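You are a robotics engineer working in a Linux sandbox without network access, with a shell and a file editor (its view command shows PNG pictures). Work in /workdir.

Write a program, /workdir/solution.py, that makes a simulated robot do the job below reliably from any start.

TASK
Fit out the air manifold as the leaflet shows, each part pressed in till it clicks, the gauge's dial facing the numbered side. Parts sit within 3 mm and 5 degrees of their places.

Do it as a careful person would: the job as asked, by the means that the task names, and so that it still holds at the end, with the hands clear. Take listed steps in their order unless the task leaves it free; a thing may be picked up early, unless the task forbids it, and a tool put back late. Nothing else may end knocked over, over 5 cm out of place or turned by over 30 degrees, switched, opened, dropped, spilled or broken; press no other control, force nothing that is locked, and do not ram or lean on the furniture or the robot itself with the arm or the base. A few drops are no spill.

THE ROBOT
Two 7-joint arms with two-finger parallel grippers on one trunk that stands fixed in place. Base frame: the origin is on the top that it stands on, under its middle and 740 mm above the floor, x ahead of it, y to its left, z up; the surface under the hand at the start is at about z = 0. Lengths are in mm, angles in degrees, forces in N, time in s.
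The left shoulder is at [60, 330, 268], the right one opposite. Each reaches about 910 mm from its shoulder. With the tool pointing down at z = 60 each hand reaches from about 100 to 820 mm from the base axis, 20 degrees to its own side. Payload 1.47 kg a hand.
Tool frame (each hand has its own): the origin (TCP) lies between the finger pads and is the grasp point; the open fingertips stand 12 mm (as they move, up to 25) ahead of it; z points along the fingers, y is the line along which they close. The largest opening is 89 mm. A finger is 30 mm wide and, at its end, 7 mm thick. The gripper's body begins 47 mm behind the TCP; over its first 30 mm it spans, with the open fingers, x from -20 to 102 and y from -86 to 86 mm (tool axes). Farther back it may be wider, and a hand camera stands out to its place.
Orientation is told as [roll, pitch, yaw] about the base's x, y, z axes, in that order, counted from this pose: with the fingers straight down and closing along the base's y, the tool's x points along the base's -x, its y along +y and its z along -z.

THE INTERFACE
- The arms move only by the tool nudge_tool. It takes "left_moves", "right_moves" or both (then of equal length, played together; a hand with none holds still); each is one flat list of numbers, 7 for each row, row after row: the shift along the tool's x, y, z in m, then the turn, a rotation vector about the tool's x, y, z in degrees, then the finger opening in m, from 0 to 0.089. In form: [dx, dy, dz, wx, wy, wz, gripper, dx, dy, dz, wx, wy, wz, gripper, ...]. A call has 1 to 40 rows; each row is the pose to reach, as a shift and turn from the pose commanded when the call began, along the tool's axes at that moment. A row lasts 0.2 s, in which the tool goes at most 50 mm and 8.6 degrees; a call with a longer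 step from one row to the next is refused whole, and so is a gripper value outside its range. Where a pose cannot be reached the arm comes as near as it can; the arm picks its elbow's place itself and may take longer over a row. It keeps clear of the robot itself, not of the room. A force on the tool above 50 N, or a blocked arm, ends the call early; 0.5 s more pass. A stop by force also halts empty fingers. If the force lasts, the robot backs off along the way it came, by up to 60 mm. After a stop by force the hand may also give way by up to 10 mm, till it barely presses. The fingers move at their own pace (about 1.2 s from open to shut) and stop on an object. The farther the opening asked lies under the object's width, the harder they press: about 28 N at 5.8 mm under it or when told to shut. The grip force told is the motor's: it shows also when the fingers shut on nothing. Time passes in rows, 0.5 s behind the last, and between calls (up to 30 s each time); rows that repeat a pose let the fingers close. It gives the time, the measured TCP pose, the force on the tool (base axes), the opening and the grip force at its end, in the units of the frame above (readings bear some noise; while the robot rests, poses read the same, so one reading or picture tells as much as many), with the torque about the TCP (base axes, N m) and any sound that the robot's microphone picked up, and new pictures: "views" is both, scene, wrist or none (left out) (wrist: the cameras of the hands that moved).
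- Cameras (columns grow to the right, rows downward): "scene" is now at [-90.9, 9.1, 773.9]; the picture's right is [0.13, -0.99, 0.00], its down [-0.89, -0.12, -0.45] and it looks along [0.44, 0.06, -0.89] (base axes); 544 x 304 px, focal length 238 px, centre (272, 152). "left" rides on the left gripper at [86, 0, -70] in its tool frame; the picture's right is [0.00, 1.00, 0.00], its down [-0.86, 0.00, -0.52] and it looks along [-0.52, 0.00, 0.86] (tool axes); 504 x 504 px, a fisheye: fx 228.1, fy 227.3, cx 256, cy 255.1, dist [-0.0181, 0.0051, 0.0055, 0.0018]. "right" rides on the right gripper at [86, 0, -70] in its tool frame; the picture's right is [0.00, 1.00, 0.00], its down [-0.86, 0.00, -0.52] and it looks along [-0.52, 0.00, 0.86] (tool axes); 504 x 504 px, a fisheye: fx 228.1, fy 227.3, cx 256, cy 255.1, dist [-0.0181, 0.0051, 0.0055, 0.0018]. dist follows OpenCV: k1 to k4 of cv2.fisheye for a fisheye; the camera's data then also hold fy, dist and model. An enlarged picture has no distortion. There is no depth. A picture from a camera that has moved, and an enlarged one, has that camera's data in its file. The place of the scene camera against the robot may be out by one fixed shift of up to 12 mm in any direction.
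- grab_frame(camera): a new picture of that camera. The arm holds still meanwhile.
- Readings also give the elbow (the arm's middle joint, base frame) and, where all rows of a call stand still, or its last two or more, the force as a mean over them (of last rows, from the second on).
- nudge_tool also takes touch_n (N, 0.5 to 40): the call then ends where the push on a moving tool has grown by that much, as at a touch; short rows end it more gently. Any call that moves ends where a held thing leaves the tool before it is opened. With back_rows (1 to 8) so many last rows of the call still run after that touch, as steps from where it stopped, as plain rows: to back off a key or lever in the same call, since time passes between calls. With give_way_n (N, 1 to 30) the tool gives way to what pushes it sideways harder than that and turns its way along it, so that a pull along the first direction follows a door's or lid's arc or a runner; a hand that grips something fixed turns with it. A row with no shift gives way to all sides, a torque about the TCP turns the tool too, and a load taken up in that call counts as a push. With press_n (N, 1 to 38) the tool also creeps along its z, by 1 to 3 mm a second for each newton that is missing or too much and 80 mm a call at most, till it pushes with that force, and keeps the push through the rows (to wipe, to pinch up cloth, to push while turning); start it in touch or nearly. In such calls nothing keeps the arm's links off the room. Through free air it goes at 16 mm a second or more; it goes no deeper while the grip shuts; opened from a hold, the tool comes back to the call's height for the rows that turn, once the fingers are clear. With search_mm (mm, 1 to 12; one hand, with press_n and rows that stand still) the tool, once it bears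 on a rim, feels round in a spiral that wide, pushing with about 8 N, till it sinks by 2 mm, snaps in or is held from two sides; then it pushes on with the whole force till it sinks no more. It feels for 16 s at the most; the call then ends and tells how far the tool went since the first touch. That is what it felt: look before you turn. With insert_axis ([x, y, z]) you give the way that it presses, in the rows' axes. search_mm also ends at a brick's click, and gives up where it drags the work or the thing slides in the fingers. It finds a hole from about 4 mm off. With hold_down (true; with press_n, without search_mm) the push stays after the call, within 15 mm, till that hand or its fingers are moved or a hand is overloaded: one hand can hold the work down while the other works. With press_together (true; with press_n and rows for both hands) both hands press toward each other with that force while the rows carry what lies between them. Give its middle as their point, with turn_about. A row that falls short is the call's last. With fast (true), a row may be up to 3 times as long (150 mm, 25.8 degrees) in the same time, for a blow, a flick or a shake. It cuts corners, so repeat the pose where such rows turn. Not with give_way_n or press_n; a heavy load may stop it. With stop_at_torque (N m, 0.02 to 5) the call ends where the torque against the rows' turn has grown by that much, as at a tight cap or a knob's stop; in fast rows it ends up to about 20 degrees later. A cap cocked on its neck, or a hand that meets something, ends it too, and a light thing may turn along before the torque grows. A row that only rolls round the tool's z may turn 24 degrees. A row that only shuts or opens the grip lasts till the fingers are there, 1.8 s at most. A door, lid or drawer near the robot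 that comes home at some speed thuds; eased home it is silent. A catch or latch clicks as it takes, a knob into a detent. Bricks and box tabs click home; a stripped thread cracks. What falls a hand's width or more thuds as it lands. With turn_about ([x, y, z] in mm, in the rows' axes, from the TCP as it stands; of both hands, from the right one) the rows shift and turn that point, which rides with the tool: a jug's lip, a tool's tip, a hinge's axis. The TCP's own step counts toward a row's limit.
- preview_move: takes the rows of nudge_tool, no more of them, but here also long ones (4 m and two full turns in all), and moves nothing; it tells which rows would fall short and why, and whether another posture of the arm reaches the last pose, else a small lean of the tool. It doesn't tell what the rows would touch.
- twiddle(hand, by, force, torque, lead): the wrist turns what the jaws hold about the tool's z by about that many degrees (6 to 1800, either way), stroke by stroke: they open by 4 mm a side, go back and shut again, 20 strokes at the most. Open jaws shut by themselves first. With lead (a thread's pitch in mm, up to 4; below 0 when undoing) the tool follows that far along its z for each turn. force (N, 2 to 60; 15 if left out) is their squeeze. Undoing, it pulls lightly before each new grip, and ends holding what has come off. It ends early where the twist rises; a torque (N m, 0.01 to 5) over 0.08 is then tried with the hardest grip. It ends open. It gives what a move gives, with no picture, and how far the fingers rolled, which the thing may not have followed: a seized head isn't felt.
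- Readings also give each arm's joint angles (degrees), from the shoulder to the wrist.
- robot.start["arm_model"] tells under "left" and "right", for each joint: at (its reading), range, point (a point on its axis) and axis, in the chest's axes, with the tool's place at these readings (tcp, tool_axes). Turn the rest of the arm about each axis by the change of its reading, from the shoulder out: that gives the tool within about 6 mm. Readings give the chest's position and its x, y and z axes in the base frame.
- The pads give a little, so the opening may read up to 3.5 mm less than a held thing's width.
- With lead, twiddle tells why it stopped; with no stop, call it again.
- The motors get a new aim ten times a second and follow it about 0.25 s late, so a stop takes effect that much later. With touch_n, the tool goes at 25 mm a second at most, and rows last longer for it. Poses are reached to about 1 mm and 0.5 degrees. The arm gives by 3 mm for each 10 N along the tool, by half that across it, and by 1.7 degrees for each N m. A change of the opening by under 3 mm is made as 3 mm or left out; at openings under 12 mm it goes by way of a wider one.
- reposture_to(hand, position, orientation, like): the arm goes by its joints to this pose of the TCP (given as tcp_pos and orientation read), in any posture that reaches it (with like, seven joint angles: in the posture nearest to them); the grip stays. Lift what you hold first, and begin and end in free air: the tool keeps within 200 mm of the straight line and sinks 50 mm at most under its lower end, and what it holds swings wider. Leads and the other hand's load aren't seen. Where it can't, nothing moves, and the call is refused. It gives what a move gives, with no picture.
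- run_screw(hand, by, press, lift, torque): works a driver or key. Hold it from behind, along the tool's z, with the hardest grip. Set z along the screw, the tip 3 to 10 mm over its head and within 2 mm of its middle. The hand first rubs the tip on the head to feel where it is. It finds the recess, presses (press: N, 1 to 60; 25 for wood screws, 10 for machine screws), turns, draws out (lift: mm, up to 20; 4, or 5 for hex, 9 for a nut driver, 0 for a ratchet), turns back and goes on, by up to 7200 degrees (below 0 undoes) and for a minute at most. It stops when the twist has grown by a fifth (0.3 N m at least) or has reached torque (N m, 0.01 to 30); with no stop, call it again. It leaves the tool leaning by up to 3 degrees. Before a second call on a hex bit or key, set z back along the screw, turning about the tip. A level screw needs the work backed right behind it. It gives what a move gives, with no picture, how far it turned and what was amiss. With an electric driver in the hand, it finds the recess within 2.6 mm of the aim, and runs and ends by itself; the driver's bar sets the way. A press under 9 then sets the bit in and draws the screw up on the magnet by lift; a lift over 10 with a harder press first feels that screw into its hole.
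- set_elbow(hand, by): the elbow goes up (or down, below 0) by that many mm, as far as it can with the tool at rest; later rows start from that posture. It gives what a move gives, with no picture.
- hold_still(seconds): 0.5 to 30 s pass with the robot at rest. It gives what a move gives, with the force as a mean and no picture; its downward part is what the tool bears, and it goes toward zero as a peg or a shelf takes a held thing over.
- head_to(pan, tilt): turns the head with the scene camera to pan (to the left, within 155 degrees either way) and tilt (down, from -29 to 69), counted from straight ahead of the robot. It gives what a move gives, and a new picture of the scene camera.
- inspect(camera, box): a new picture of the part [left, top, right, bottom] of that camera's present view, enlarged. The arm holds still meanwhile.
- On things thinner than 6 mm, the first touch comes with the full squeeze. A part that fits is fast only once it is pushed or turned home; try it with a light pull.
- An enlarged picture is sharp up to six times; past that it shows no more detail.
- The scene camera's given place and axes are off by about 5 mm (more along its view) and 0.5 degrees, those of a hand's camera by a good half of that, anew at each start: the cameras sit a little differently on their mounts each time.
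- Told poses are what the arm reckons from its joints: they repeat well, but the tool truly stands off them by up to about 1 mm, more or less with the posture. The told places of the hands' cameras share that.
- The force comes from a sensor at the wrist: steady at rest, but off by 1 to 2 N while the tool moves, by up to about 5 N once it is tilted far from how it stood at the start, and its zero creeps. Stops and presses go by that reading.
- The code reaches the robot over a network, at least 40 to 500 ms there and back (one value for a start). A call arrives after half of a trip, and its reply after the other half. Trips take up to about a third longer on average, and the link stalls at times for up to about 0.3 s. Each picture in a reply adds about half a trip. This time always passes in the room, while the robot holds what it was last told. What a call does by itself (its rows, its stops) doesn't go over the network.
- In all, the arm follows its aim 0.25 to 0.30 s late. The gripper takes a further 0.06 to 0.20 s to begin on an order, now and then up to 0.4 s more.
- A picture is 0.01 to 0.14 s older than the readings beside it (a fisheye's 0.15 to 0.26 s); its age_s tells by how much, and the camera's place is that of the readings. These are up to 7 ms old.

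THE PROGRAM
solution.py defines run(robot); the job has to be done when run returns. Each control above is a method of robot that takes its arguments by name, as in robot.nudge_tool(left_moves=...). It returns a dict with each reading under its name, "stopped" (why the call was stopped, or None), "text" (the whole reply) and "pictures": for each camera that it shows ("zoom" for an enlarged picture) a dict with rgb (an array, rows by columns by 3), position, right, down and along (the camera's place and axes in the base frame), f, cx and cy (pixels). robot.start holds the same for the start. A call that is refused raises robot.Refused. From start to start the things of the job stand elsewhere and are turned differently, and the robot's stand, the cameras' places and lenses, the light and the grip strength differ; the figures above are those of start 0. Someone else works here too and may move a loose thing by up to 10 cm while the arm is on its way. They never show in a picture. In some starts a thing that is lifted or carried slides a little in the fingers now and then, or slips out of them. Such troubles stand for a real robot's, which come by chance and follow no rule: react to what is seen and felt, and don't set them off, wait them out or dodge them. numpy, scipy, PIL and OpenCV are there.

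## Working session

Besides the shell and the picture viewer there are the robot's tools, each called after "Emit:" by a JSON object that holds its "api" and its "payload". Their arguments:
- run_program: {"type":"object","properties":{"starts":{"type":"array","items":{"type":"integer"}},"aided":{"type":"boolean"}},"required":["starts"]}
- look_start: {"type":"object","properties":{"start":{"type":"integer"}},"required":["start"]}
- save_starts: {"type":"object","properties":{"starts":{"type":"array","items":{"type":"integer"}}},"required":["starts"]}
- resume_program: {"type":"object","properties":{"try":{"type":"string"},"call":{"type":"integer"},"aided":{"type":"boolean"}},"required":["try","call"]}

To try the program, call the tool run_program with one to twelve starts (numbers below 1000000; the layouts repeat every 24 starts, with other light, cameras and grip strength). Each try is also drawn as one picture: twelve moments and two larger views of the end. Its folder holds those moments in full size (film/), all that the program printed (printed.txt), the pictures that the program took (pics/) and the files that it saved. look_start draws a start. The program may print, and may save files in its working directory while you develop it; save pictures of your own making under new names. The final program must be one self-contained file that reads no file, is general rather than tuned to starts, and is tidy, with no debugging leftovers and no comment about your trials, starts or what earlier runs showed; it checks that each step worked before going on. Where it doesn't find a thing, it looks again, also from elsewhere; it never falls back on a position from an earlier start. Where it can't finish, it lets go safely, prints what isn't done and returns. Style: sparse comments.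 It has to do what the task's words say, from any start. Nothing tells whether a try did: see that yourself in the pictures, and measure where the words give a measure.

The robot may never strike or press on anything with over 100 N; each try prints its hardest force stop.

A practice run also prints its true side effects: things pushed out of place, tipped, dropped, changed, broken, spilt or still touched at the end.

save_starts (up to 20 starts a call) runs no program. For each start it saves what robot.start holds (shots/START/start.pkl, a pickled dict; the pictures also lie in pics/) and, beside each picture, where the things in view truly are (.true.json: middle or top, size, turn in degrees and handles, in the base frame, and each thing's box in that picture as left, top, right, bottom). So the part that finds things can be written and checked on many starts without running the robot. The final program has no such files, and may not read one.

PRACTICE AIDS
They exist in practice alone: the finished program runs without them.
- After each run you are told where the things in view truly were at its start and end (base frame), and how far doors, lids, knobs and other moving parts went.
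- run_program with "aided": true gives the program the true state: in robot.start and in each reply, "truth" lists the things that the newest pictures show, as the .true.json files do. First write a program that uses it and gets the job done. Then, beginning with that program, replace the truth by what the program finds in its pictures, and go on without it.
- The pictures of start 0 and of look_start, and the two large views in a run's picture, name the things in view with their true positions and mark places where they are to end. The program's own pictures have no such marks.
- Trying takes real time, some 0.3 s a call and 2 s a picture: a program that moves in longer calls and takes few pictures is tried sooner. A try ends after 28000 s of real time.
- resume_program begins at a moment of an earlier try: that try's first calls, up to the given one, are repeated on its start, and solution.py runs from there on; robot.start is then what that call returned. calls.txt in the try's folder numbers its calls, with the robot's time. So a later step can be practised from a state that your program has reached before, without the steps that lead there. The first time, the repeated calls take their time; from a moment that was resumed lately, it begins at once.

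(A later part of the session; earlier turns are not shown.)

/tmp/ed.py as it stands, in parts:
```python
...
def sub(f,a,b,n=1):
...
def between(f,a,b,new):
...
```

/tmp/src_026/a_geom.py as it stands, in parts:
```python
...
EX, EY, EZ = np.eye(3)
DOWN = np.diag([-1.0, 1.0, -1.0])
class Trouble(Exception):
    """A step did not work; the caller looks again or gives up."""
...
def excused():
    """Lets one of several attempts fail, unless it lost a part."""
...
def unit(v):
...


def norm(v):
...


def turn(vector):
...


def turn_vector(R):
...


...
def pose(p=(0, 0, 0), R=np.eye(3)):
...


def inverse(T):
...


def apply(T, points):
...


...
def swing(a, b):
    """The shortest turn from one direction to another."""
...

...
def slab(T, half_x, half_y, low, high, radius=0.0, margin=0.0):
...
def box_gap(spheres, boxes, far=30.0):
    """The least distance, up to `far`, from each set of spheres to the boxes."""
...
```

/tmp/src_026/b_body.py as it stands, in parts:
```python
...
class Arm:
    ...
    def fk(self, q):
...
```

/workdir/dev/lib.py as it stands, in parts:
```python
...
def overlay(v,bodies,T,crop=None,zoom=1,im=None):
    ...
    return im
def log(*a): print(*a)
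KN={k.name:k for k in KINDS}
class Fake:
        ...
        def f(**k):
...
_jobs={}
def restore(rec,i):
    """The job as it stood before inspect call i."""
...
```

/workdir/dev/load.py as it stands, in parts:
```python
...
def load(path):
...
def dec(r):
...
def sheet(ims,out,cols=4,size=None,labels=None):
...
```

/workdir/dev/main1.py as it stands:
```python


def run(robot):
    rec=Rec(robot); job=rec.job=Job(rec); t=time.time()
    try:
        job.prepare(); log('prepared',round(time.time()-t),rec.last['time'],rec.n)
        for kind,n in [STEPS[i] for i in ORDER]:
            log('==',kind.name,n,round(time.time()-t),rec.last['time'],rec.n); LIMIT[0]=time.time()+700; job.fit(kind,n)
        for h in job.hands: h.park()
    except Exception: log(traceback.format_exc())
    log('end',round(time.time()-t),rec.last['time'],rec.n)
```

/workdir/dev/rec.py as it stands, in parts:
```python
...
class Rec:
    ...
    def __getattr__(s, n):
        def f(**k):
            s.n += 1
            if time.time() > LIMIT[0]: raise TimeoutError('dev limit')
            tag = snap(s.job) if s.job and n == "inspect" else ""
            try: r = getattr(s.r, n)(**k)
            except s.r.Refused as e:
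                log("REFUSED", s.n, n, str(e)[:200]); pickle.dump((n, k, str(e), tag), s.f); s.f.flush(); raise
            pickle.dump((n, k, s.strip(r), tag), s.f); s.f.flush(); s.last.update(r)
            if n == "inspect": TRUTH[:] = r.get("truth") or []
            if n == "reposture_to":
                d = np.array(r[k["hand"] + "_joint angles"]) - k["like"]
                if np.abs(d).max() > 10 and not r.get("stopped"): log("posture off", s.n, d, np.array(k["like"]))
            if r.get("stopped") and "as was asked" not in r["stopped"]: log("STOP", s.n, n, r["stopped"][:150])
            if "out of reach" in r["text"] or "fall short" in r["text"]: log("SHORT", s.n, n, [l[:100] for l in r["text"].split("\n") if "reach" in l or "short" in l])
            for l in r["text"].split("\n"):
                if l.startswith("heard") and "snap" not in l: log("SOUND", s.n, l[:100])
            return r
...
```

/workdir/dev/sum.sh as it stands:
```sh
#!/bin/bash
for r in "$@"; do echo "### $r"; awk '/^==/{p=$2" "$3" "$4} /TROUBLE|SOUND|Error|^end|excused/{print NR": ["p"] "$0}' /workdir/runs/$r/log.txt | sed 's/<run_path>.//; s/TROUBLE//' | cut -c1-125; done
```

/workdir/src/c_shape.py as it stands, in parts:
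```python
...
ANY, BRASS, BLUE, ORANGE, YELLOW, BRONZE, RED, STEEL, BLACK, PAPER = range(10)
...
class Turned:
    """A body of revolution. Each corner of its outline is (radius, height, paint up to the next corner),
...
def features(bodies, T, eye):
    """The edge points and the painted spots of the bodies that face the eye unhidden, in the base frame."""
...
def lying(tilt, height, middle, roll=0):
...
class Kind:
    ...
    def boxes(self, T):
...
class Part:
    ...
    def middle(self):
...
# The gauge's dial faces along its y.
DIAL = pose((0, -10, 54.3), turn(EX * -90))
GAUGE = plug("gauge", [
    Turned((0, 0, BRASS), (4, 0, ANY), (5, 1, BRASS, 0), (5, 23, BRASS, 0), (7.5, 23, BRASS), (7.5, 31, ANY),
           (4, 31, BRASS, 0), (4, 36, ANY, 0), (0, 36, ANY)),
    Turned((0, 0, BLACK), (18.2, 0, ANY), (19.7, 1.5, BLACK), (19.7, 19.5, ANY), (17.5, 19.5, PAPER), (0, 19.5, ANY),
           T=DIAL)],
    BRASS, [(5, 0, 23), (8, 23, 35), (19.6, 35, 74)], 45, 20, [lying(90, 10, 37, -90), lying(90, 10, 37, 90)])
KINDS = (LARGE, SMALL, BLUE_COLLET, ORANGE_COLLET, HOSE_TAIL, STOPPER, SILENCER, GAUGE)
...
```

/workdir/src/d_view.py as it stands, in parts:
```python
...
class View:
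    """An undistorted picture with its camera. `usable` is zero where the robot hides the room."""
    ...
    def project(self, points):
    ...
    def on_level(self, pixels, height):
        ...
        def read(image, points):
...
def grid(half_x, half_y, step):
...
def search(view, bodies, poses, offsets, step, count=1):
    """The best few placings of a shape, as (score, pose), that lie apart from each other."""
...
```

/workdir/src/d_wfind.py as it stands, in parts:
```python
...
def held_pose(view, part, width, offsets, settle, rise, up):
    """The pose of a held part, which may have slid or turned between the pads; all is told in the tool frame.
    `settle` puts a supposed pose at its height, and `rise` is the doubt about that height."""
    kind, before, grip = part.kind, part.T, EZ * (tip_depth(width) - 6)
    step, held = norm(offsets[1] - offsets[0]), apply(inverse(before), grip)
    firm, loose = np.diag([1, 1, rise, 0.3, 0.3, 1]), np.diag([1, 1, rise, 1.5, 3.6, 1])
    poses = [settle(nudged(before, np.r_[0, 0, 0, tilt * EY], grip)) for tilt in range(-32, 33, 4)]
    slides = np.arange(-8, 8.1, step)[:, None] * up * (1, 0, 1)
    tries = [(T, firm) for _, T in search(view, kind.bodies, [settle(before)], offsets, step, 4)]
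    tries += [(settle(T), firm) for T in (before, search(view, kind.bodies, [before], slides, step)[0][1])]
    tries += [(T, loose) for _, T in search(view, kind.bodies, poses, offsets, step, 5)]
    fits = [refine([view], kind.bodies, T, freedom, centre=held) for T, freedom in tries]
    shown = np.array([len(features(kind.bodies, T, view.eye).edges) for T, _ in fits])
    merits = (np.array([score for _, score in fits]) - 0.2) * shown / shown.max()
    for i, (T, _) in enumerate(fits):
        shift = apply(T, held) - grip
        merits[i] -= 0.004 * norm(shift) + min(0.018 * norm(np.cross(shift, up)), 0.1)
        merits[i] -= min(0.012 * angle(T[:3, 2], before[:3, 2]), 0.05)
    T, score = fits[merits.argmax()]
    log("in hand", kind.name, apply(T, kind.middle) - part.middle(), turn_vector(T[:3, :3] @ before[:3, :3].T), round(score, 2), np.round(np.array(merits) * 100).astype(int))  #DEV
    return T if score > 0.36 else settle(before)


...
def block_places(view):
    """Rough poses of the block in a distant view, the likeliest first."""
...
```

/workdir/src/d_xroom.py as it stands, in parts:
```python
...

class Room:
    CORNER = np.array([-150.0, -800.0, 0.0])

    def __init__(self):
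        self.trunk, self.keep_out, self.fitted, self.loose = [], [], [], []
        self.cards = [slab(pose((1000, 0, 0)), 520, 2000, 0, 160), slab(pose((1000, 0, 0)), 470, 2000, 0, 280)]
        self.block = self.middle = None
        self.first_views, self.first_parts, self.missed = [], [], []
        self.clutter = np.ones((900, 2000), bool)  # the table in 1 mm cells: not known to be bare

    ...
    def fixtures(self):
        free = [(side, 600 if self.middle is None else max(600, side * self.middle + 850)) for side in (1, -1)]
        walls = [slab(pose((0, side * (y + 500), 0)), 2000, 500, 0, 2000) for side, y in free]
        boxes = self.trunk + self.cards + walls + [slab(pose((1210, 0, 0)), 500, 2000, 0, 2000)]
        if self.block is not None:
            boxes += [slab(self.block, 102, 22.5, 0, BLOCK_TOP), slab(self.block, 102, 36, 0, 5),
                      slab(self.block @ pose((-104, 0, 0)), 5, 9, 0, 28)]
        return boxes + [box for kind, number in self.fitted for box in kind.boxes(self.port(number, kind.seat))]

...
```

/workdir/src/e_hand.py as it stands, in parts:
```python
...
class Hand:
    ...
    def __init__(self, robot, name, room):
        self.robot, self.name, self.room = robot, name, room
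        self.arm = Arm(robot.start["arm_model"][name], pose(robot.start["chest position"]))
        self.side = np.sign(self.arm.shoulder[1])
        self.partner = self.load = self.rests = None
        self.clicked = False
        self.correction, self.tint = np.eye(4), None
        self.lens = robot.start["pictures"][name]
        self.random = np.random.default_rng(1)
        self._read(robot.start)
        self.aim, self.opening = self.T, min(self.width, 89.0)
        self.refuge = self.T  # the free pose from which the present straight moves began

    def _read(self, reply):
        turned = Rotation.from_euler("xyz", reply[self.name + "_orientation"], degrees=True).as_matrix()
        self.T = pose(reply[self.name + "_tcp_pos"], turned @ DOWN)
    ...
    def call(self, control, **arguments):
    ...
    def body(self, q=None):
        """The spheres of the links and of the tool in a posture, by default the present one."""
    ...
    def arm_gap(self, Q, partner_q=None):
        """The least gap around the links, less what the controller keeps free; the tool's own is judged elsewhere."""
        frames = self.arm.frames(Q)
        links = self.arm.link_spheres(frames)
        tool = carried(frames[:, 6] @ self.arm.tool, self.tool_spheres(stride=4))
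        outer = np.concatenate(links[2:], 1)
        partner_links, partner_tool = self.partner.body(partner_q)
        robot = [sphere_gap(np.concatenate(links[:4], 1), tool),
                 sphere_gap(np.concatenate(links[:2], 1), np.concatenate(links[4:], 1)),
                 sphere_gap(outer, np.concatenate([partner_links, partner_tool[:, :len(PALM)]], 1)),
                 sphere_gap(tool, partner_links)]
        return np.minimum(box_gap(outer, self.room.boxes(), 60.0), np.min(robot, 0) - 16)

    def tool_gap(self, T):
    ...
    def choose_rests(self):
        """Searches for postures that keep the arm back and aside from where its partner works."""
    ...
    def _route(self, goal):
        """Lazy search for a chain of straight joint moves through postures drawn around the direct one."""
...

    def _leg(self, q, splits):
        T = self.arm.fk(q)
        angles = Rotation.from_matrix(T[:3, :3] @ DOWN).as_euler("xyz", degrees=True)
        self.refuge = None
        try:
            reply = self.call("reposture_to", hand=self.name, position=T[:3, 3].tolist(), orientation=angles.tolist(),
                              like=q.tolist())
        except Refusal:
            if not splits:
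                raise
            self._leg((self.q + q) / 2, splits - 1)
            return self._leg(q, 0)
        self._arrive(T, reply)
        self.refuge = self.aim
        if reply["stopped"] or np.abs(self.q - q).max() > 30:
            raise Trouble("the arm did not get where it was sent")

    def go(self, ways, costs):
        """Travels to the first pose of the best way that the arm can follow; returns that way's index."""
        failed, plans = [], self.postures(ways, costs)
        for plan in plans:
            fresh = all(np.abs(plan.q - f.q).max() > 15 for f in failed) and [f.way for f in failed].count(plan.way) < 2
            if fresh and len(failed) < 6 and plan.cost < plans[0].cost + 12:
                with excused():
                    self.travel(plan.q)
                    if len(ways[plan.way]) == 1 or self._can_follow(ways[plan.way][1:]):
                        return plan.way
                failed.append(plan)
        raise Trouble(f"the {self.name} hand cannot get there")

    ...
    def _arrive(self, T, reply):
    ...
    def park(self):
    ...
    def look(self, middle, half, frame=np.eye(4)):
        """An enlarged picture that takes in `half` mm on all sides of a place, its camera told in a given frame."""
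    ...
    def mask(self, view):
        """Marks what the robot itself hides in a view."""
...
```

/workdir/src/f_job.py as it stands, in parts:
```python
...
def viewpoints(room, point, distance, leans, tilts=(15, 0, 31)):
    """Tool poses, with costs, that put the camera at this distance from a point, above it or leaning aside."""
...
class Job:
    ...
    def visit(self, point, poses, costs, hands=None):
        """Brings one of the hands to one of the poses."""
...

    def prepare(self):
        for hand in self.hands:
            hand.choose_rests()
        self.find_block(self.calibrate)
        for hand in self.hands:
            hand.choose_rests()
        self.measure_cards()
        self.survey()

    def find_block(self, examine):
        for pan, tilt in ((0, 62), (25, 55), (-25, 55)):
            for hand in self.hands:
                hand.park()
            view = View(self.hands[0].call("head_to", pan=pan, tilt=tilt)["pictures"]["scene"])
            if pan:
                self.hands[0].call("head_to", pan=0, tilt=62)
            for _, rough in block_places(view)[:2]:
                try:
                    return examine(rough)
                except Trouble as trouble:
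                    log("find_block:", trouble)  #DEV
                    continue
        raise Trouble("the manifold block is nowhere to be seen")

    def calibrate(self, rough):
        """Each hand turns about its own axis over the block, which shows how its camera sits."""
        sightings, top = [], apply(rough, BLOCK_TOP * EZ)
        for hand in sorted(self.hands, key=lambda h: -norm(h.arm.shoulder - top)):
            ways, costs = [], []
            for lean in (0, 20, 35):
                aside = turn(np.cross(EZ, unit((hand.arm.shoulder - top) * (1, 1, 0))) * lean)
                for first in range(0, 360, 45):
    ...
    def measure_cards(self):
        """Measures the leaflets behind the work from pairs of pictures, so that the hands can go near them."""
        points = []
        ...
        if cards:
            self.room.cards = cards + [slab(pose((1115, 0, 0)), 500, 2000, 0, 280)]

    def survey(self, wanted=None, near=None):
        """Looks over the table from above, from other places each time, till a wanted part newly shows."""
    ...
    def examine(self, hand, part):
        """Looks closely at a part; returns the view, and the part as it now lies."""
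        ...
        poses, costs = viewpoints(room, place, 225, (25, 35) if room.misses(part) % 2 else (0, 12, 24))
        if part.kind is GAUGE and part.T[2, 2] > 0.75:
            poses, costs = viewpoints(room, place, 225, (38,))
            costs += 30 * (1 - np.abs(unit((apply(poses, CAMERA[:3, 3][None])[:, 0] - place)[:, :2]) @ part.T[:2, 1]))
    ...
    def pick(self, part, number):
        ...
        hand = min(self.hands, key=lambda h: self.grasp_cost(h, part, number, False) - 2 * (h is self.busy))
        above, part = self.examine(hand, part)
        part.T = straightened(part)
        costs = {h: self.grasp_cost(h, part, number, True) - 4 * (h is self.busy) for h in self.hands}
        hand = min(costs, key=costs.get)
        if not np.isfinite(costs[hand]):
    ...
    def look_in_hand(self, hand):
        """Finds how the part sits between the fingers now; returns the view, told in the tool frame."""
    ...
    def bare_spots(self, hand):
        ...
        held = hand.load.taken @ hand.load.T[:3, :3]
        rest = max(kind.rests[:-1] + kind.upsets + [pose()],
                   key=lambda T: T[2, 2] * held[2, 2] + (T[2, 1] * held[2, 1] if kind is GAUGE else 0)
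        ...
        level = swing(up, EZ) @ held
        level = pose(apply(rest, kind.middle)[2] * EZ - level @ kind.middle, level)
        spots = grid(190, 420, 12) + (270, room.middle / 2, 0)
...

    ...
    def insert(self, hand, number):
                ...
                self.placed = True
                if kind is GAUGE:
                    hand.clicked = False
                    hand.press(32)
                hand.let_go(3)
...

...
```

View /tmp/b.png

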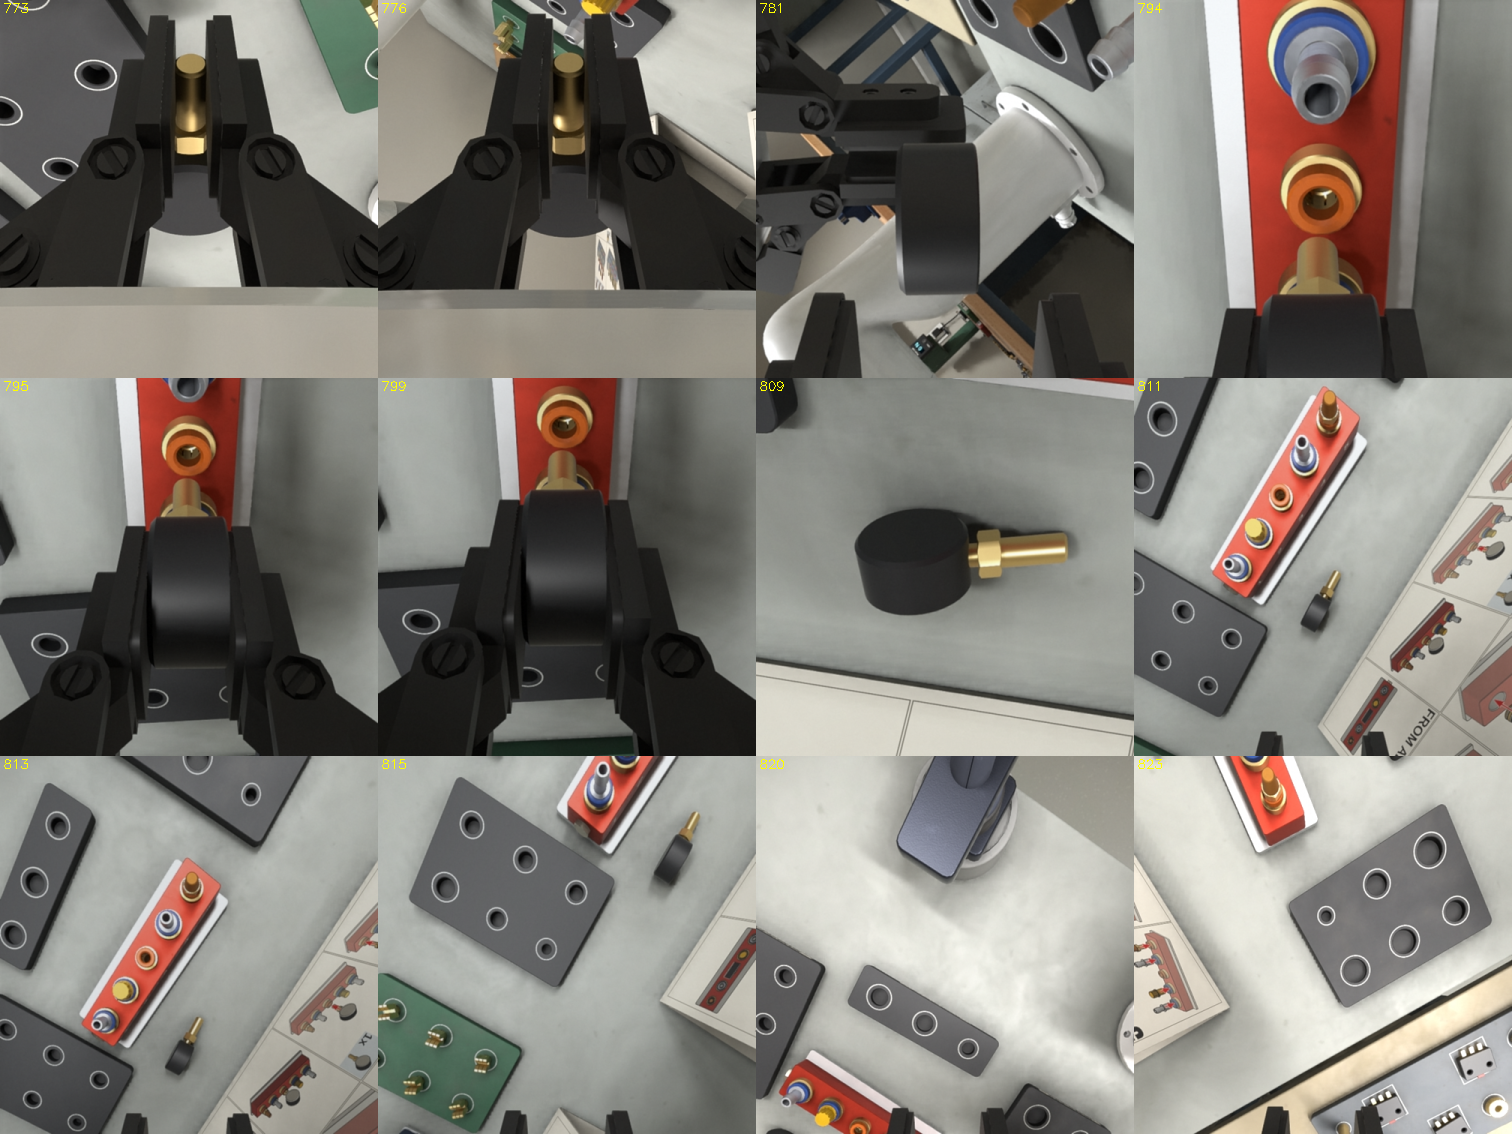

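```bash
cd /workdir && cat dev/t_hand.py | head -40; cat > /tmp/v.py <<'E'
exec(open('/workdir/dev/lib.py').read())
rec=load('runs/031_start3')
job,hand,_=restore(rec,795)
import inspect as I
fits_=[]
_r=refine
def refine(*a,**k):
    o=_r(*a,**k); fits_.append(o); return o
before=hand.load.T
v=job.look_in_hand(hand)
for T,s in fits_: print(round(s,2),len(features(GAUGE.bodies,T,v.eye).edges),apply(T,GAUGE.middle)-apply(before,GAUGE.middle),turn_vector(T[:3,:3]@before[:3,:3].T))
sheet([overlay(v,GAUGE.bodies,T,110,2) for T in [before]+[fits_[i][0] for i in (0,2,5,7,9)]],'/tmp/b.png',3)
E
sed -i 's/^def log(\*a): print(\*a)$/def log(*a): print(*a)\ndef true(*a): return ""\nimport traceback/' dev/lib.py; python3 /tmp/v.py
```

```text
exec(open('/workdir/dev/lib.py').read())
import glob
def log(*a): pass
np.set_printoptions(precision=1,suppress=True,linewidth=200)
errs=[]
for run in sys.argv[1:]:
    rec=load('runs/'+run)
    for i in range(1,len(rec)-1):
        if rec[i][0]=='inspect' and rec[i][3] and rec[i][3]['hands'][rec[i][1]['camera']]['load'] and not isinstance(rec[i][2],str):
            job,hand,view=restore(rec,i); part=hand.load
            if norm(view.project(apply(hand.T,part.middle()))-252)>50: continue
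            view=View(dec(rec[i][2])['pictures']['zoom'],hand.correction@inverse(hand.T),hand.tint)
            own=[t for t in rec[i][2].get('truth') or [] if all(w in t['name'] for w in part.kind.name.split())]
            if not own: continue
            t=min((apply(inverse(hand.T),t['centre']) for t in own),key=lambda c:norm(c-part.middle()))
            offsets = np.vstack([grid(12, 12, 1.2)[:, (0, 2, 1)] + aside * EY for aside in (-1.2, 0, 1.2)])
            T=held_pose(view,part,hand.width,offsets,lambda T:T,1.2,hand.T[2,:3])
            e0,e1=t-part.middle(),t-apply(T,part.kind.middle)
            errs.append((norm(e0),norm(e1)))
            if norm(e0)>2.5 or norm(e1)>2.5: print(run,i,part.kind.name,'before',e0,'after',e1,'turned',turn_vector(T[:3,:3]@part.T[:3,:3].T))
print(len(errs),np.mean(errs,0))
in hand gauge [-8.93  0.4   0.39] [  1.   -20.28  -0.18] 0.78 [24 24 26 19 22 24 26 28 24 27  8]
    
0.49 155 [-1.91 -0.03  0.05] [ 0.09 -0.1  -0.68]
0.47 156 [ 0.47  0.14 -3.38] [ 0.38 -0.2  -0.08]
0.54 154 [-3.19  0.03  1.64] [ 0.24 -0.44  1.74]
0.45 152 [ 1.53  0.04 -5.02] [ 0.22 -0.31 -0.02]
0.46 154 [ 1.35  0.1  -1.74] [ 0.31 -0.06 -0.47]
0.47 156 [ 0.55  0.14 -3.54] [ 0.39 -0.2  -0.16]
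0.75 114 [-9.8   0.57 -0.19] [  0.75 -24.    -0.33]
0.78 113 [-8.93  0.4   0.39] [  1.   -20.28  -0.18]
0.68 115 [-8.34  0.76 -1.76] [  0.93 -23.46  -0.42]
0.78 115 [-12.42   0.44  -1.29] [  0.97 -32.95  -0.32]
0.46 114 [-8.61  0.88 -1.73] [ -1.27 -23.91  -1.08]
```

View /tmp/b.png

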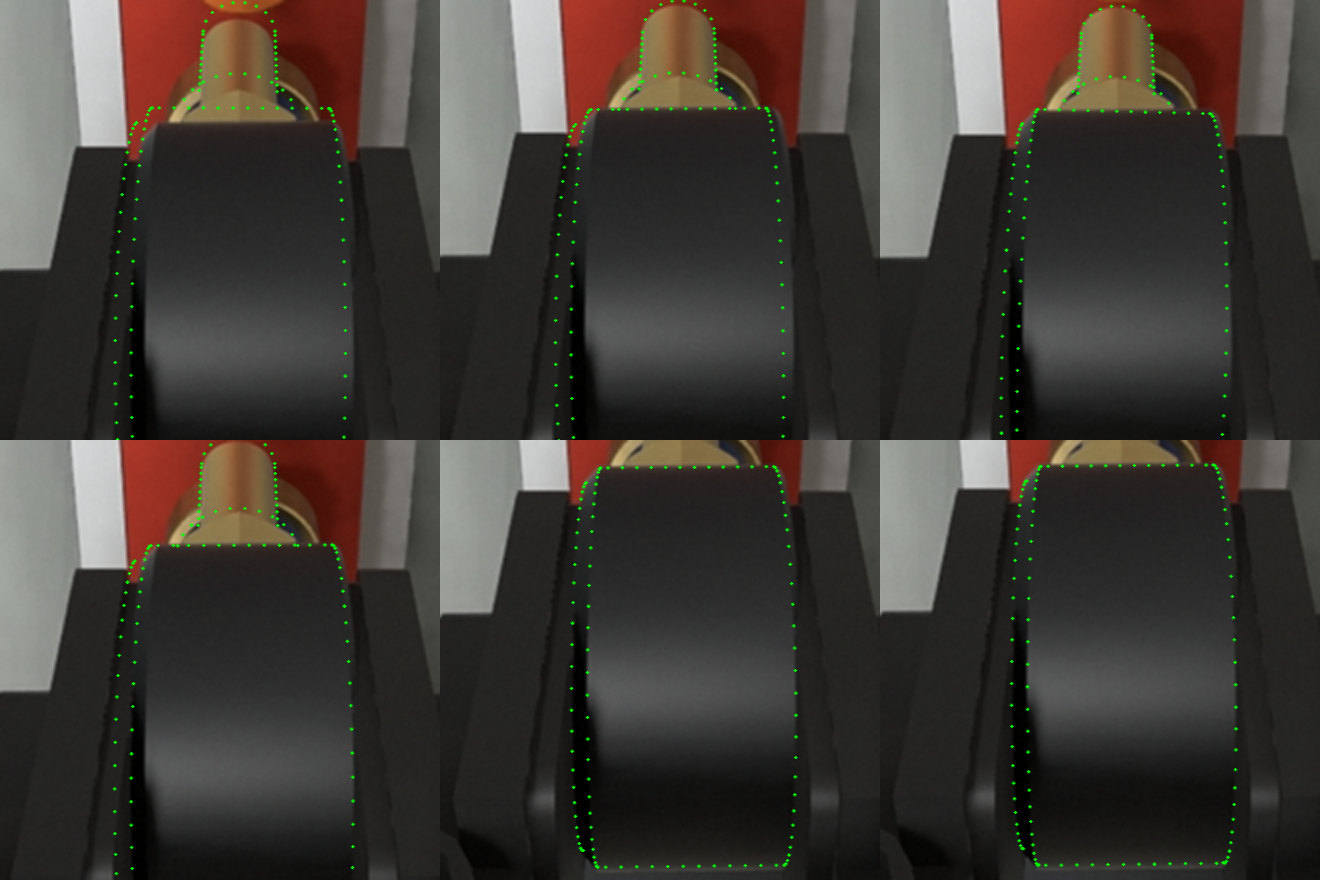

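```bash
cd /workdir && cat > /tmp/v.py <<'E'
exec(open('/workdir/dev/lib.py').read())
def log(*a): pass
data=[]
for run in ['026_start0','028_start1','029_start2','029_start5','030_start4','030_start5','030_start6','031_start3','031_start7','031_start8','031_start9','031_start10']:
    rec=load('runs/'+run)
    for i in range(1,len(rec)-1):
        if rec[i][0]=='inspect' and rec[i][3] and not isinstance(rec[i][2],str):
            l=rec[i][3]['hands'][rec[i][1]['camera']]['load']
            if not l or l[0]!='gauge' or l[3]!='head': continue
            job,hand,view=restore(rec,i); part=hand.load
            if norm(view.project(apply(hand.T,part.middle()))-252)>50: continue
            pic=dec(rec[i][2])['pictures']['zoom']
            t=[t for t in rec[i][2].get('truth') or [] if 'gauge' in t['name']]
            data.append((run,i,pic,hand.correction@inverse(hand.T),hand.tint,part.T,hand.width,hand.T,t[0] if t else None))
    _jobs.clear()
pickle.dump(data,open('/tmp/gauge_in_hand.pkl','wb')); print(len(data))
ims=[]
for run,i,pic,C,tint,T,w,HT,t in data:
    ims.append(pic['rgb'][40:400,130:374])
sheet(ims,'/tmp/b.png',6,None,[f'{d[0][4:]} {d[1]}' for d in data])
E
python3 /tmp/v.py
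```

```text
12
```

View /tmp/b.png

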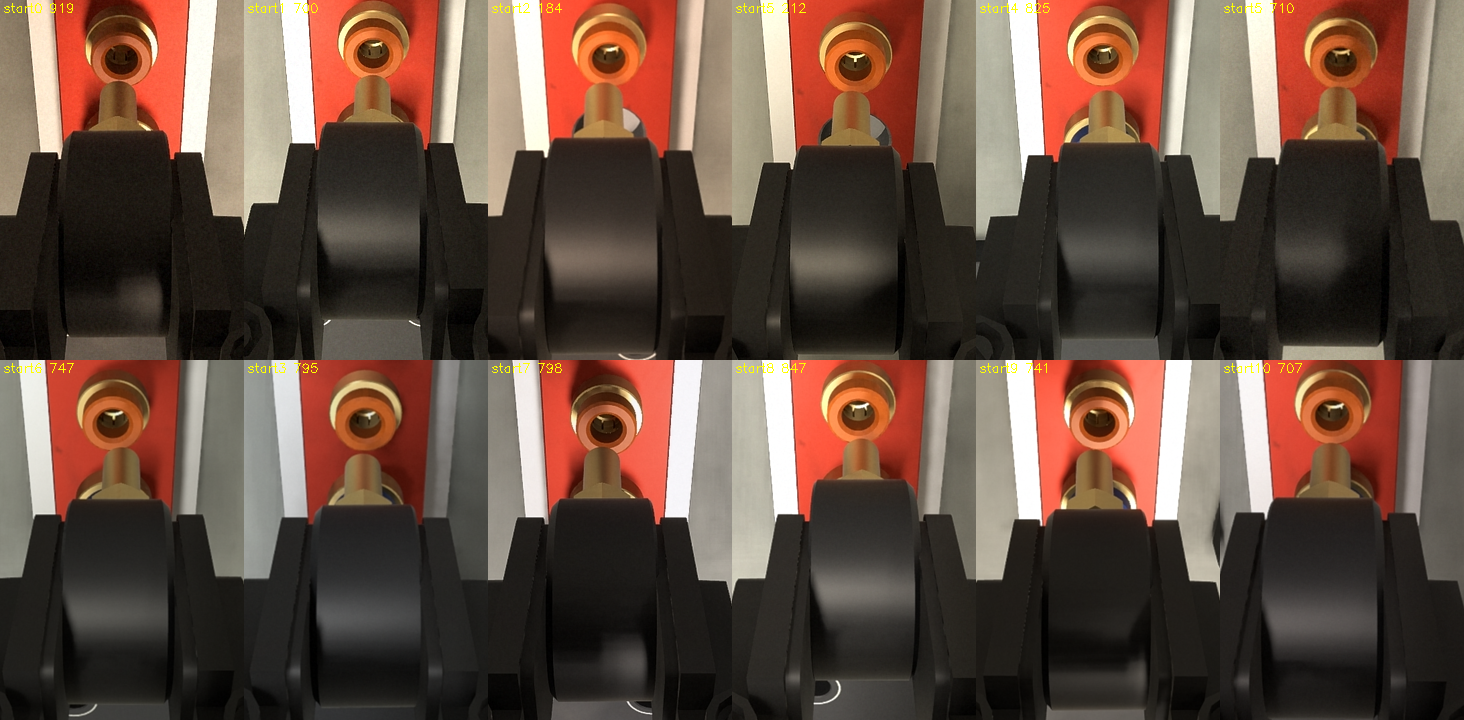

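```bash
cd /workdir && cat > /tmp/v.py <<'E'
exec(open('/workdir/dev/lib.py').read())
def log(*a): pass
data=pickle.load(open('/tmp/gauge_in_hand.pkl','rb'))
views=[View(d[2],d[3],d[4]) for d in data]
offsets = np.vstack([grid(6, 6, 1.2)[:, (0, 2, 1)] + aside * EY for aside in (-1.2, 0, 1.2)])
starts=[[T for _,T in search(v,GAUGE.bodies,[d[5]],offsets,1.2,3)] for v,d in zip(views,data)]
def test(back,front,cham=1.5,r=19.7,h=54.3):
    D=pose((0,back,h),turn(EX*-90)); t=front-back
    bodies=[GAUGE.bodies[0],Turned((0, 0, BLACK), (r-cham, 0, ANY), (r, cham, BLACK), (r, t, ANY), (17.5, t, PAPER), (0, t, ANY),T=D)]
    out=[];ys=[]
    for v,d,S in zip(views,data,starts):
        T,s=max((refine([v],bodies,T,np.diag([1,1,1.2,1,2,1]),centre=EZ*54) for T in S),key=lambda f:f[1]); out.append(s); ys.append(turn_vector(T[:3,:3]@d[5][:3,:3].T)[0]*np.sign(d[5][1,1]))
    print(back,front,cham,r,h,round(np.mean(out),3),np.array(out),round(np.mean(ys),2),flush=True)
for back,front in [(-10,9.5),(-9.5,10),(-9.5,9.5),(-10,10),(-9,10),(-9,10.5),(-9.5,10.5),(-9.75,9.75)]: test(back,front)
E
python3 /tmp/v.py
```

```text
-10 9.5 1.5 19.7 54.3 0.718 [0.77 0.79 0.71 0.79 0.77 0.73 0.74 0.56 0.74 0.57 0.73 0.72] 0.39
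-9.5 10 1.5 19.7 54.3 0.733 [0.76 0.79 0.73 0.77 0.78 0.73 0.74 0.74 0.74 0.65 0.62 0.75] 0.11
-9.5 9.5 1.5 19.7 54.3 0.684 [0.71 0.75 0.59 0.77 0.69 0.75 0.69 0.76 0.76 0.58 0.56 0.61] 0.32
-10 10 1.5 19.7 54.3 0.681 [0.71 0.75 0.7  0.77 0.73 0.7  0.69 0.57 0.68 0.52 0.69 0.67] 0.26
-9 10 1.5 19.7 54.3 0.667 [0.67 0.73 0.6  0.73 0.69 0.72 0.64 0.72 0.73 0.58 0.59 0.61] -0.06
-9 10.5 1.5 19.7 54.3 0.704 [0.73 0.75 0.7  0.72 0.75 0.7  0.71 0.73 0.69 0.64 0.62 0.72] -0.32
-9.5 10.5 1.5 19.7 54.3 0.691 [0.71 0.75 0.69 0.74 0.73 0.71 0.69 0.72 0.7  0.6  0.59 0.66] 0.1
-9.75 9.75 1.5 19.7 54.3 0.734 [0.76 0.79 0.72 0.79 0.79 0.74 0.75 0.76 0.74 0.64 0.59 0.74] 0.31
```

```bash
cd /workdir && cat > /tmp/e.py <<'E'
exec(open('/workdir/dev/ed.py').read())
sub('c_shape.py','DIAL = pose((0, -10, 54.3)','DIAL = pose((0, -9.7, 54.3)')
sub('c_shape.py','''20, [lying(90, 10, 37, -90), lying(90, 10, 37, 90)])''','''20, [lying(90, 10, 37, -90), lying(90, 10, 37, 90)],
    [lying(73, 15, 37), lying(73, 15, 37, 180)])''')
sub('d_wfind.py','len(features(kind.bodies, T, view.eye).edges) for T, _ in fits])','len(features(kind.bodies, T, view.eye).edges) for T, _ in fits])')
# edges of the first body only
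sub('d_wfind.py','''    shown = np.array([len(features(kind.bodies, T, view.eye).edges) for T, _ in fits])
''','''    heights = [apply(inverse(T), features(kind.bodies, T, view.eye).edges)[:, 2] for T, _ in fits]
    shown = np.array([1 + np.sum(z < (34 if kind is GAUGE else 99)) for z in heights])  # a dial tells no tilt
''')
sub('d_xroom.py','''    if kind is GAUGE:
        holds += [(54.5, yaw, 39.2, "move", 0) for yaw in range(-45, 46, 15)]
''','''    if kind is GAUGE and abs(T[2, 1]) > 0.7:
        holds += [(54.5, yaw, 39.2, "move", 0) for yaw in range(-45, 46, 15)]
    elif kind is GAUGE:
        holds += [(54.5, 0, kind.width, "move", 0)]
''')
between('f_job.py','''        rest = max(kind.rests[:-1]''','''        level = pose(apply(rest''','''
        def upward(rest):
            return rest[2, :3] if kind is GAUGE else unit(held[2] * (1, 1, 0)) * norm(rest[2, :2]) + rest[2, 2] * EZ

        rest = max(kind.rests[:-1] + kind.upsets + [pose()], key=lambda T: upward(T) @ held[2])
        level = swing(held @ upward(rest), EZ) @ held
''')
sub('f_job.py','''        if part.kind is GAUGE and part.T[2, 2] > 0.75:
''','''        if part.kind is GAUGE and abs(part.T[2, 1]) < 0.5:
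''')
sub('f_job.py','''        above, part = self.examine(hand, part)
''','''        above, part = self.examine(hand, part)
        if part.kind is GAUGE and abs(unit(above.eye - part.middle()) @ part.T[:3, 1]) < 0.35:
            above, part = self.examine(hand, part)  # seen edge on, its dial might face either way
''')
# walls
sub('d_xroom.py','''        self.trunk, self.keep_out, self.fitted, self.loose = [], [], [], []
        self.cards = [slab(pose((1000, 0, 0)), 520, 2000, 0, 160), slab(pose((1000, 0, 0)), 470, 2000, 0, 280)]
''','''        self.trunk, self.keep_out, self.walls, self.fitted, self.loose = [], [], [], [], []
        self.cards = unmeasured_cards(0)
''')
sub('d_xroom.py','''class Room:
''','''def unmeasured_cards(y):
    """Boxes for any leaflets that may stand at the back of the table, within 2 m of this y."""
    return [slab(pose((1000, y, 0)), 520, 2000, 0, 160), slab(pose((1000, y, 0)), 470, 2000, 0, 280)]


class Room:
''')
between('d_xroom.py','''        free = [(side, 600''','''        if self.block is not None''','''        boxes = self.trunk + self.cards + self.walls + [slab(pose((1210, 0, 0)), 500, 2000, 0, 2000)]
''')
sub('f_job.py','''            self.room.cards = cards + [slab(pose((1115, 0, 0)), 500, 2000, 0, 280)]
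''','''            self.room.cards = cards + [slab(pose((1115, 0, 0)), 500, 2000, 0, 280)]
            self.room.cards += unmeasured_cards(self.room.middle + 2520) + unmeasured_cards(self.room.middle - 2520)
''')
between('f_job.py','''    def prepare(self):''','''        self.measure_cards()''','''    def bound_sides(self, work, free):
        """Takes the room to be free for so many mm on each side of the work, and where the arms began."""
        self.room.walls = [slab(pose((0, hand.side * (max(hand.span, hand.side * work + free) + 500), 0)), 2000, 500, 0, 2000)
                           for hand in self.hands]
        for hand in self.hands:
            hand.choose_rests()

    def prepare(self):
        first = View(self.robot.start["pictures"]["scene"])
        self.bound_sides(first.on_level(first.centre, 0)[1], 750)
        self.find_block(self.calibrate)
        self.bound_sides(self.room.middle, 850)
''')
sub('e_hand.py','''        self.refuge = self.T  # the free pose from which the present straight moves began
''','''        self.refuge = self.T  # the free pose from which the present straight moves began
        spheres = np.concatenate(self.body(), 1)[0]
        self.span = (self.side * spheres[:, 1] + spheres[:, 3]).max() + 35
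''')
sub('e_hand.py','''        return np.minimum(box_gap(outer, self.room.boxes(), 60.0), np.min(robot, 0) - 16)
''','''        room = np.minimum(box_gap(outer, self.room.boxes(), 60.0), box_gap(links[1], self.room.walls, 60.0))
        return np.minimum(room, np.min(robot, 0) - 16)
''')
E
python3 /tmp/e.py; cat > /tmp/v.py <<'E'
exec(open('/workdir/dev/lib.py').read())
for run,mid in (('031_start11',384),('031_start11',470),('031_start3',59),('030_start6',289)):
    f=open('runs/'+run+'/rec.pkl','rb'); rec=[pickle.load(f)]
    job=Job(Fake(rec)); first = View(job.robot.start["pictures"]["scene"])
    for work,free in ((first.on_level(first.centre, 0)[1],750),(mid,850)):
        job.bound_sides(work,free)
        for h in job.hands:
            L,T=h.body(h.rests[0]); S=np.vstack([L[0],T[0]])
            try: n=len(h._route(h.rests[0]))
            except Trouble: n=None
            print(run,round(work),h.name,'span',h.span.round(),h.rests[0].round(),'extent',(h.side*S[:,1]+S[:,3]).max().round(),'tcp',h.arm.fk(h.rests[0])[:3,3].round(),'gap',h.arm_gap(h.rests[:1]).round(),n)
E
python3 /tmp/v.py
```

```text
031_start11 360 left span 540.0 [  65.  -11. -107.  130.   -5.  157.   15.] extent 672.0 tcp [118. 437. 390.] gap [31.] 1
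031_start11 360 right span 421.0 [  92.   33. -107.  122.   36.  155.   -1.] extent 390.0 tcp [ 227. -190.  373.] gap [31.] 1
031_start11 384 left span 540.0 [  78.  -16. -126.  139.  -44.  157.  -18.] extent 679.0 tcp [ 43. 530. 371.] gap [33.] 1
031_start11 384 right span 421.0 [ 105.   35. -145.   96.   20.  149.   34.] extent 422.0 tcp [ 230. -292.  485.] gap [44.] 2
031_start11 360 left span 540.0 [  65.  -11. -107.  130.   -5.  157.   15.] extent 672.0 tcp [118. 437. 390.] gap [31.] 1
031_start11 360 right span 421.0 [  92.   33. -107.  122.   36.  155.   -1.] extent 390.0 tcp [ 227. -190.  373.] gap [31.] 1
031_start11 470 left span 540.0 [  78.  -16. -126.  139.  -44.  157.  -18.] extent 679.0 tcp [ 43. 530. 371.] gap [33.] 1
031_start11 470 right span 421.0 [  89.   35. -124.   90.   28.  146.  -40.] extent 385.0 tcp [ 306. -268.  455.] gap [35.] 2
031_start3 99 left span 581.0 [  65.  -11. -107.  130.   -5.  157.   15.] extent 672.0 tcp [118. 437. 390.] gap [31.] 1
031_start3 99 right span 501.0 [ 43. -16. -61.  76. -14. 138. -30.] extent 618.0 tcp [ 268. -515.  494.] gap [34.] 1
031_start3 59 left span 581.0 [  78.  -16. -126.  139.  -44.  157.  -18.] extent 679.0 tcp [ 43. 530. 371.] gap [33.] 1
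031_start3 59 right span 501.0 [  78.  -16. -126.  139.  -44.  157.  -18.] extent 679.0 tcp [  43. -530.  371.] gap [33.] 1
030_start6 239 left span 613.0 [  65.  -11. -107.  130.   -5.  157.   15.] extent 672.0 tcp [118. 437. 390.] gap [31.] 1
030_start6 239 right span 422.0 [ 117.   47. -155.  130.   -8.  158.  -35.] extent 464.0 tcp [  70. -295.  441.] gap [38.] 2
030_start6 289 left span 613.0 [  78.  -16. -126.  139.  -44.  157.  -18.] extent 678.0 tcp [ 43. 530. 371.] gap [33.] 1
030_start6 289 right span 422.0 [  86.    9. -116.   83.    9.  133.    3.] extent 531.0 tcp [ 337. -418.  450.] gap [30.] 2
```

```bash
cd /workdir && cat > /tmp/e.py <<'E'
exec(open('/workdir/dev/ed.py').read())
between('e_hand.py','    def _leg(self','    def go(self','''    def _leg(self, q, splits):
        before = self.q
        try:
            blocked = self._reposture(q)
        except Refusal:
            if not splits:
                raise
            self._leg((self.q + q) / 2, splits - 1)
            return self._leg(q, 0)
        if blocked:
            self._reposture(before)
        if blocked or np.abs(self.q - q).max() > 30:
            raise Trouble("the arm did not get where it was sent")

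    def _reposture(self, q):
        T = self.arm.fk(q)
        angles = Rotation.from_matrix(T[:3, :3] @ DOWN).as_euler("xyz", degrees=True)
        self.refuge = None
        reply = self.call("reposture_to", hand=self.name, position=T[:3, 3].tolist(), orientation=angles.tolist(),
                          like=q.tolist())
        self._arrive(T, reply)
        self.refuge = self.aim
        return reply["stopped"]

''')
between('f_job.py','    def find_block(self','    def calibrate(self','''    def wide_views(self):
        """Yields views of the whole table: the head's first, then the hands' from high up."""
        for pan, tilt in ((0, 62), (25, 55), (-25, 55)):
            for hand in self.hands:
                hand.park()
            view = View(hand.call("head_to", pan=pan, tilt=tilt)["pictures"]["scene"])
            if pan:
                hand.call("head_to", pan=0, tilt=62)
            yield view
        for place in np.array([(300, y, 0.0) for y in (150, 450, -150)]):
            with excused():
                hand = self.visit(place, *viewpoints(self.room, place, 440, (0, 15), (15,)))
                yield hand.mask(hand.look(place, 300))

    def find_block(self, measure):
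        for view in self.wide_views():
            for _, rough in block_places(view)[:2]:
                with excused():
                    return measure(rough)
        raise Trouble("the manifold block is nowhere to be seen")

''')
sub('dev/../../dev/rec.py' if 0 else '../dev/rec.py','''            if "out of reach" in''','''            if "leant" in r["text"]: log("LEANT", s.n, [l for l in r["text"].split("\\n") if "leant" in l])
            if "out of reach" in''')
sub('../dev/rec.py','''and "as was asked" not in r["stopped"]''','''and "as was asked" not in r["stopped"] and "it sank and" not in r["stopped"]''')
sub('../dev/rec.py','np.abs(d).max() > 10 and','np.abs(d).max() > 28 and')
sub('../dev/sum.sh','TROUBLE|SOUND','TROUBLE|LEANT|STOP|SOUND')
sub('../dev/main1.py','+700','+1100')
E
python3 /tmp/e.py; dev/mk.sh; sed -n '95,160p' runs/031_start7/log.txt | cut -c1-200
```

```text
in hand large cartridge [-0.2 -0.   0.3] [ 0.1  0.  -0. ] 0.79 [58 58 58  1 58 58 58 18 16 -7 11]
   insert 11.1 of 11.5 [ 0.6 -0.4 11.1]
   top [ 0.3 -0.2  1.6] [ 0.1 -0.1  0.7] False
   bear {'press_n': 35, 'give_way_n': 3} [309.5  30.6  71.5] [-2.7 -1.4 29.9] True
HOME large cartridge 4 True 0.4 [-2.4 -3.9]
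== small cartridge 5 602 433.7 234
posture off 236 [-36.8   0.9  36.2  -0.    0.7  -0.1  -0.6] [ 70.8  -1.1 -78.3  99.   -7.6 104.7  -5.9]
   excused: <run_path>.Trouble: the arm did not get where it was sent
examine small cartridge [('large', array([220.9, 476.3,  12.4]), 0.25, 0.28, 4)] TRUE[ 278.1 -130.3   -0.4] 0
examine small cartridge [('large', array([220.1, 473.6,  28. ]), 0.21, 0.32, 176), ('large', array([220.9, 476.3,  12.4]), 0.25, 0.28, 4)] TRUE[ 278.9 -127.6  -16. ] 0
examine small cartridge [('large', array([220.1, 476.7,  15.1]), 0.24, 0.39, 162)] TRUE[ 278.9 -130.7   -3.1] 0
TROUBLE the small cartridge is not where it was seen
survey [('small', np.float64(498.0), np.float64(345.0), np.float64(0.54)), ('small', np.float64(220.0), np.float64(474.0), np.float64(0.43)), ('small', np.float64(276.0), np.float64(537.0), np.float64
examine small cartridge [('small', array([498.9, 344.6,  12.1]), 0.56, 0.44, 4)] TRUE[ 0.1  1.4 -0.1] 0
examine small cartridge [('small', array([498.9, 344.6,  12.1]), 0.56, 0.44, 4)] TRUE[ 0.1  1.4 -0.1] 0
examine small cartridge [('small', array([498.9, 344.6,  12.1]), 0.56, 0.44, 4)] TRUE[ 0.1  1.4 -0.1] 0
TROUBLE the small cartridge is not where it was seen
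survey [('small', np.float64(499.0), np.float64(345.0), np.float64(0.59)), ('small', np.float64(220.0), np.float64(474.0), np.float64(0.43)), ('small', np.float64(276.0), np.float64(537.0), np.float64
examine small cartridge [('small', array([499. , 345.4,  11.5]), 0.68, 0.73, 1)] TRUE[-0.   0.6  0.5] 0
   tipped 0.71 0.56
grasp left head 6.3 33.6 3.1
   tipped 0.66 0.47
second [499.3 345.7  11.2] [ 0.2  0.2 -0.2] 0.64 0.9 TRUE[-0.3  0.3  0.8] 0
   third 0.76 TRUE[-0.4  0.2  0.8] 0
   down -0.14860316239788054 [-0.4  0.1 -0.2] [ 0.7 -0.4 -0.9]
   take small cartridge 23.6 16.8 [ 0.5 -0.4 -0.8]
TROUBLE the small cartridge is not between the fingers
examine small cartridge [] TRUE[66.6  1.1  0.8] 0
examine small cartridge [('small', array([554.9, 349.8,  12.1]), 0.25, 0.28, 176)] TRUE[11.1 -2.8 -0.1] 0
examine small cartridge [('small', array([554.9, 349.8,  12.1]), 0.25, 0.28, 176)] TRUE[11.1 -2.8 -0.1] 0
TROUBLE the small cartridge is not where it was seen
survey [('small', np.float64(566.0), np.float64(347.0), np.float64(0.69)), ('small', np.float64(220.0), np.float64(474.0), np.float64(0.43)), ('small', np.float64(391.0), np.float64(547.0), np.float64
examine small cartridge [('small', array([567. , 346. ,  12.3]), 0.7, 0.42, 5)] TRUE[-1.   1.  -0.3] 0
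examine small cartridge [('small', array([566.2, 347.2,  26.5]), 0.89, 0.45, 177), ('small', array([567. , 346. ,  12.3]), 0.7, 0.42, 5)] TRUE[ -0.2  -0.2 -14.5] 0
examine small cartridge [('small', array([566.2, 347.2,  26.5]), 0.89, 0.45, 177), ('small', array([567. , 346. ,  12.3]), 0.7, 0.42, 5)] TRUE[ -0.2  -0.2 -14.5] 0
   tipped 0.39 0.46
grasp left move 17.1 30.3 14.2
   tipped 0.36 0.31
second [566.2 347.2  25.9] [ 0.4  0.3 -0.6] 0.36 177.7 TRUE[ -0.2  -0.2 -13.9] 0
   third 0.29 TRUE[ -0.2  -0.3 -13.9] 0
TROUBLE the small cartridge has moved
survey [('small', np.float64(565.0), np.float64(347.0), np.float64(0.59)), ('small', np.float64(566.0), np.float64(347.0), np.float64(0.43)), ('small', np.float64(220.0), np.float64(474.0), np.float64
examine small cartridge [('small', array([566.9, 346.8,  11.7]), 0.86, 0.73, 1)] TRUE[-0.9  0.2  0.3] 0
   tipped 0.72 0.6
grasp left move 17.4 33.6 14.4
   tipped 0.64 0.49
second [567.  347.1  11.4] [ 0.2  0.2 -0.2] 0.64 0.7 TRUE[-1.  -0.1  0.6] 0
   third 0.73 TRUE[-1.  -0.2  0.6] 0
   down -0.39488689318680786 [ 0.2 -0.1 -0.4] [ 0.1 -0.4 -0.7]
   take small cartridge 23.6 23.5 [ 0.2 -0.3 -0.4]
in hand small cartridge [-0.3 -0.4 -0.2] [ 0.3 -0.5 -0. ] 0.75 [52 50 16 52 52 52 26 53 21 25 25]
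    TRUE[-0.4 -0.2  0.1] 0
put small cartridge [426.3 -31.1  37.6] 0.1
examine small cartridge [('small', array([425.8, -37. ,  12.4]), 0.57, 0.5, 6)] TRUE[ 0.2 -0.  -0.4] 0
examine small cartridge [('small', array([425.8, -37. ,  12.4]), 0.57, 0.5, 6), ('small', array([426.2,  12.1,  27.2]), 0.22, 0.28, 178)] TRUE[ 0.2 -0.  -0.4] 0
examine small cartridge [('small', array([425.8, -37. ,  12.4]), 0.57, 0.5, 6), ('small', array([426.2,  12.1,  27.2]), 0.22, 0.28, 178)] TRUE[ 0.2 -0.  -0.4] 0
TROUBLE the small cartridge is not where it was seen
survey [('small', np.float64(425.0), np.float64(-38.0), np.float64(0.7)), ('small', np.float64(566.0), np.float64(347.0), np.float64(0.43)), ('small', np.float64(220.0), np.float64(474.0), np.float64(
examine small cartridge [('small', array([426.1, -38.4,  11.5]), 0.67, 0.76, 1)] TRUE[-0.1  1.4  0.5] 0
   tipped 0.7 0.54
grasp left head 6.8 33.6 4.0
   tipped 0.65 0.47
second [426.3 -38.2  11.4] [ 0.2 -0.  -0. ] 0.65 1.3 TRUE[-0.3  1.2  0.6] 0
   third 0.71 TRUE[-0.4  1.2  0.6] 0
   down -0.4374095967747441 [ 0.1 -0.2 -0.4] [ 0.5  0.  -0.5]
   take small cartridge 23.6 23.5 [ 0.3 -0.1 -0.5]
```

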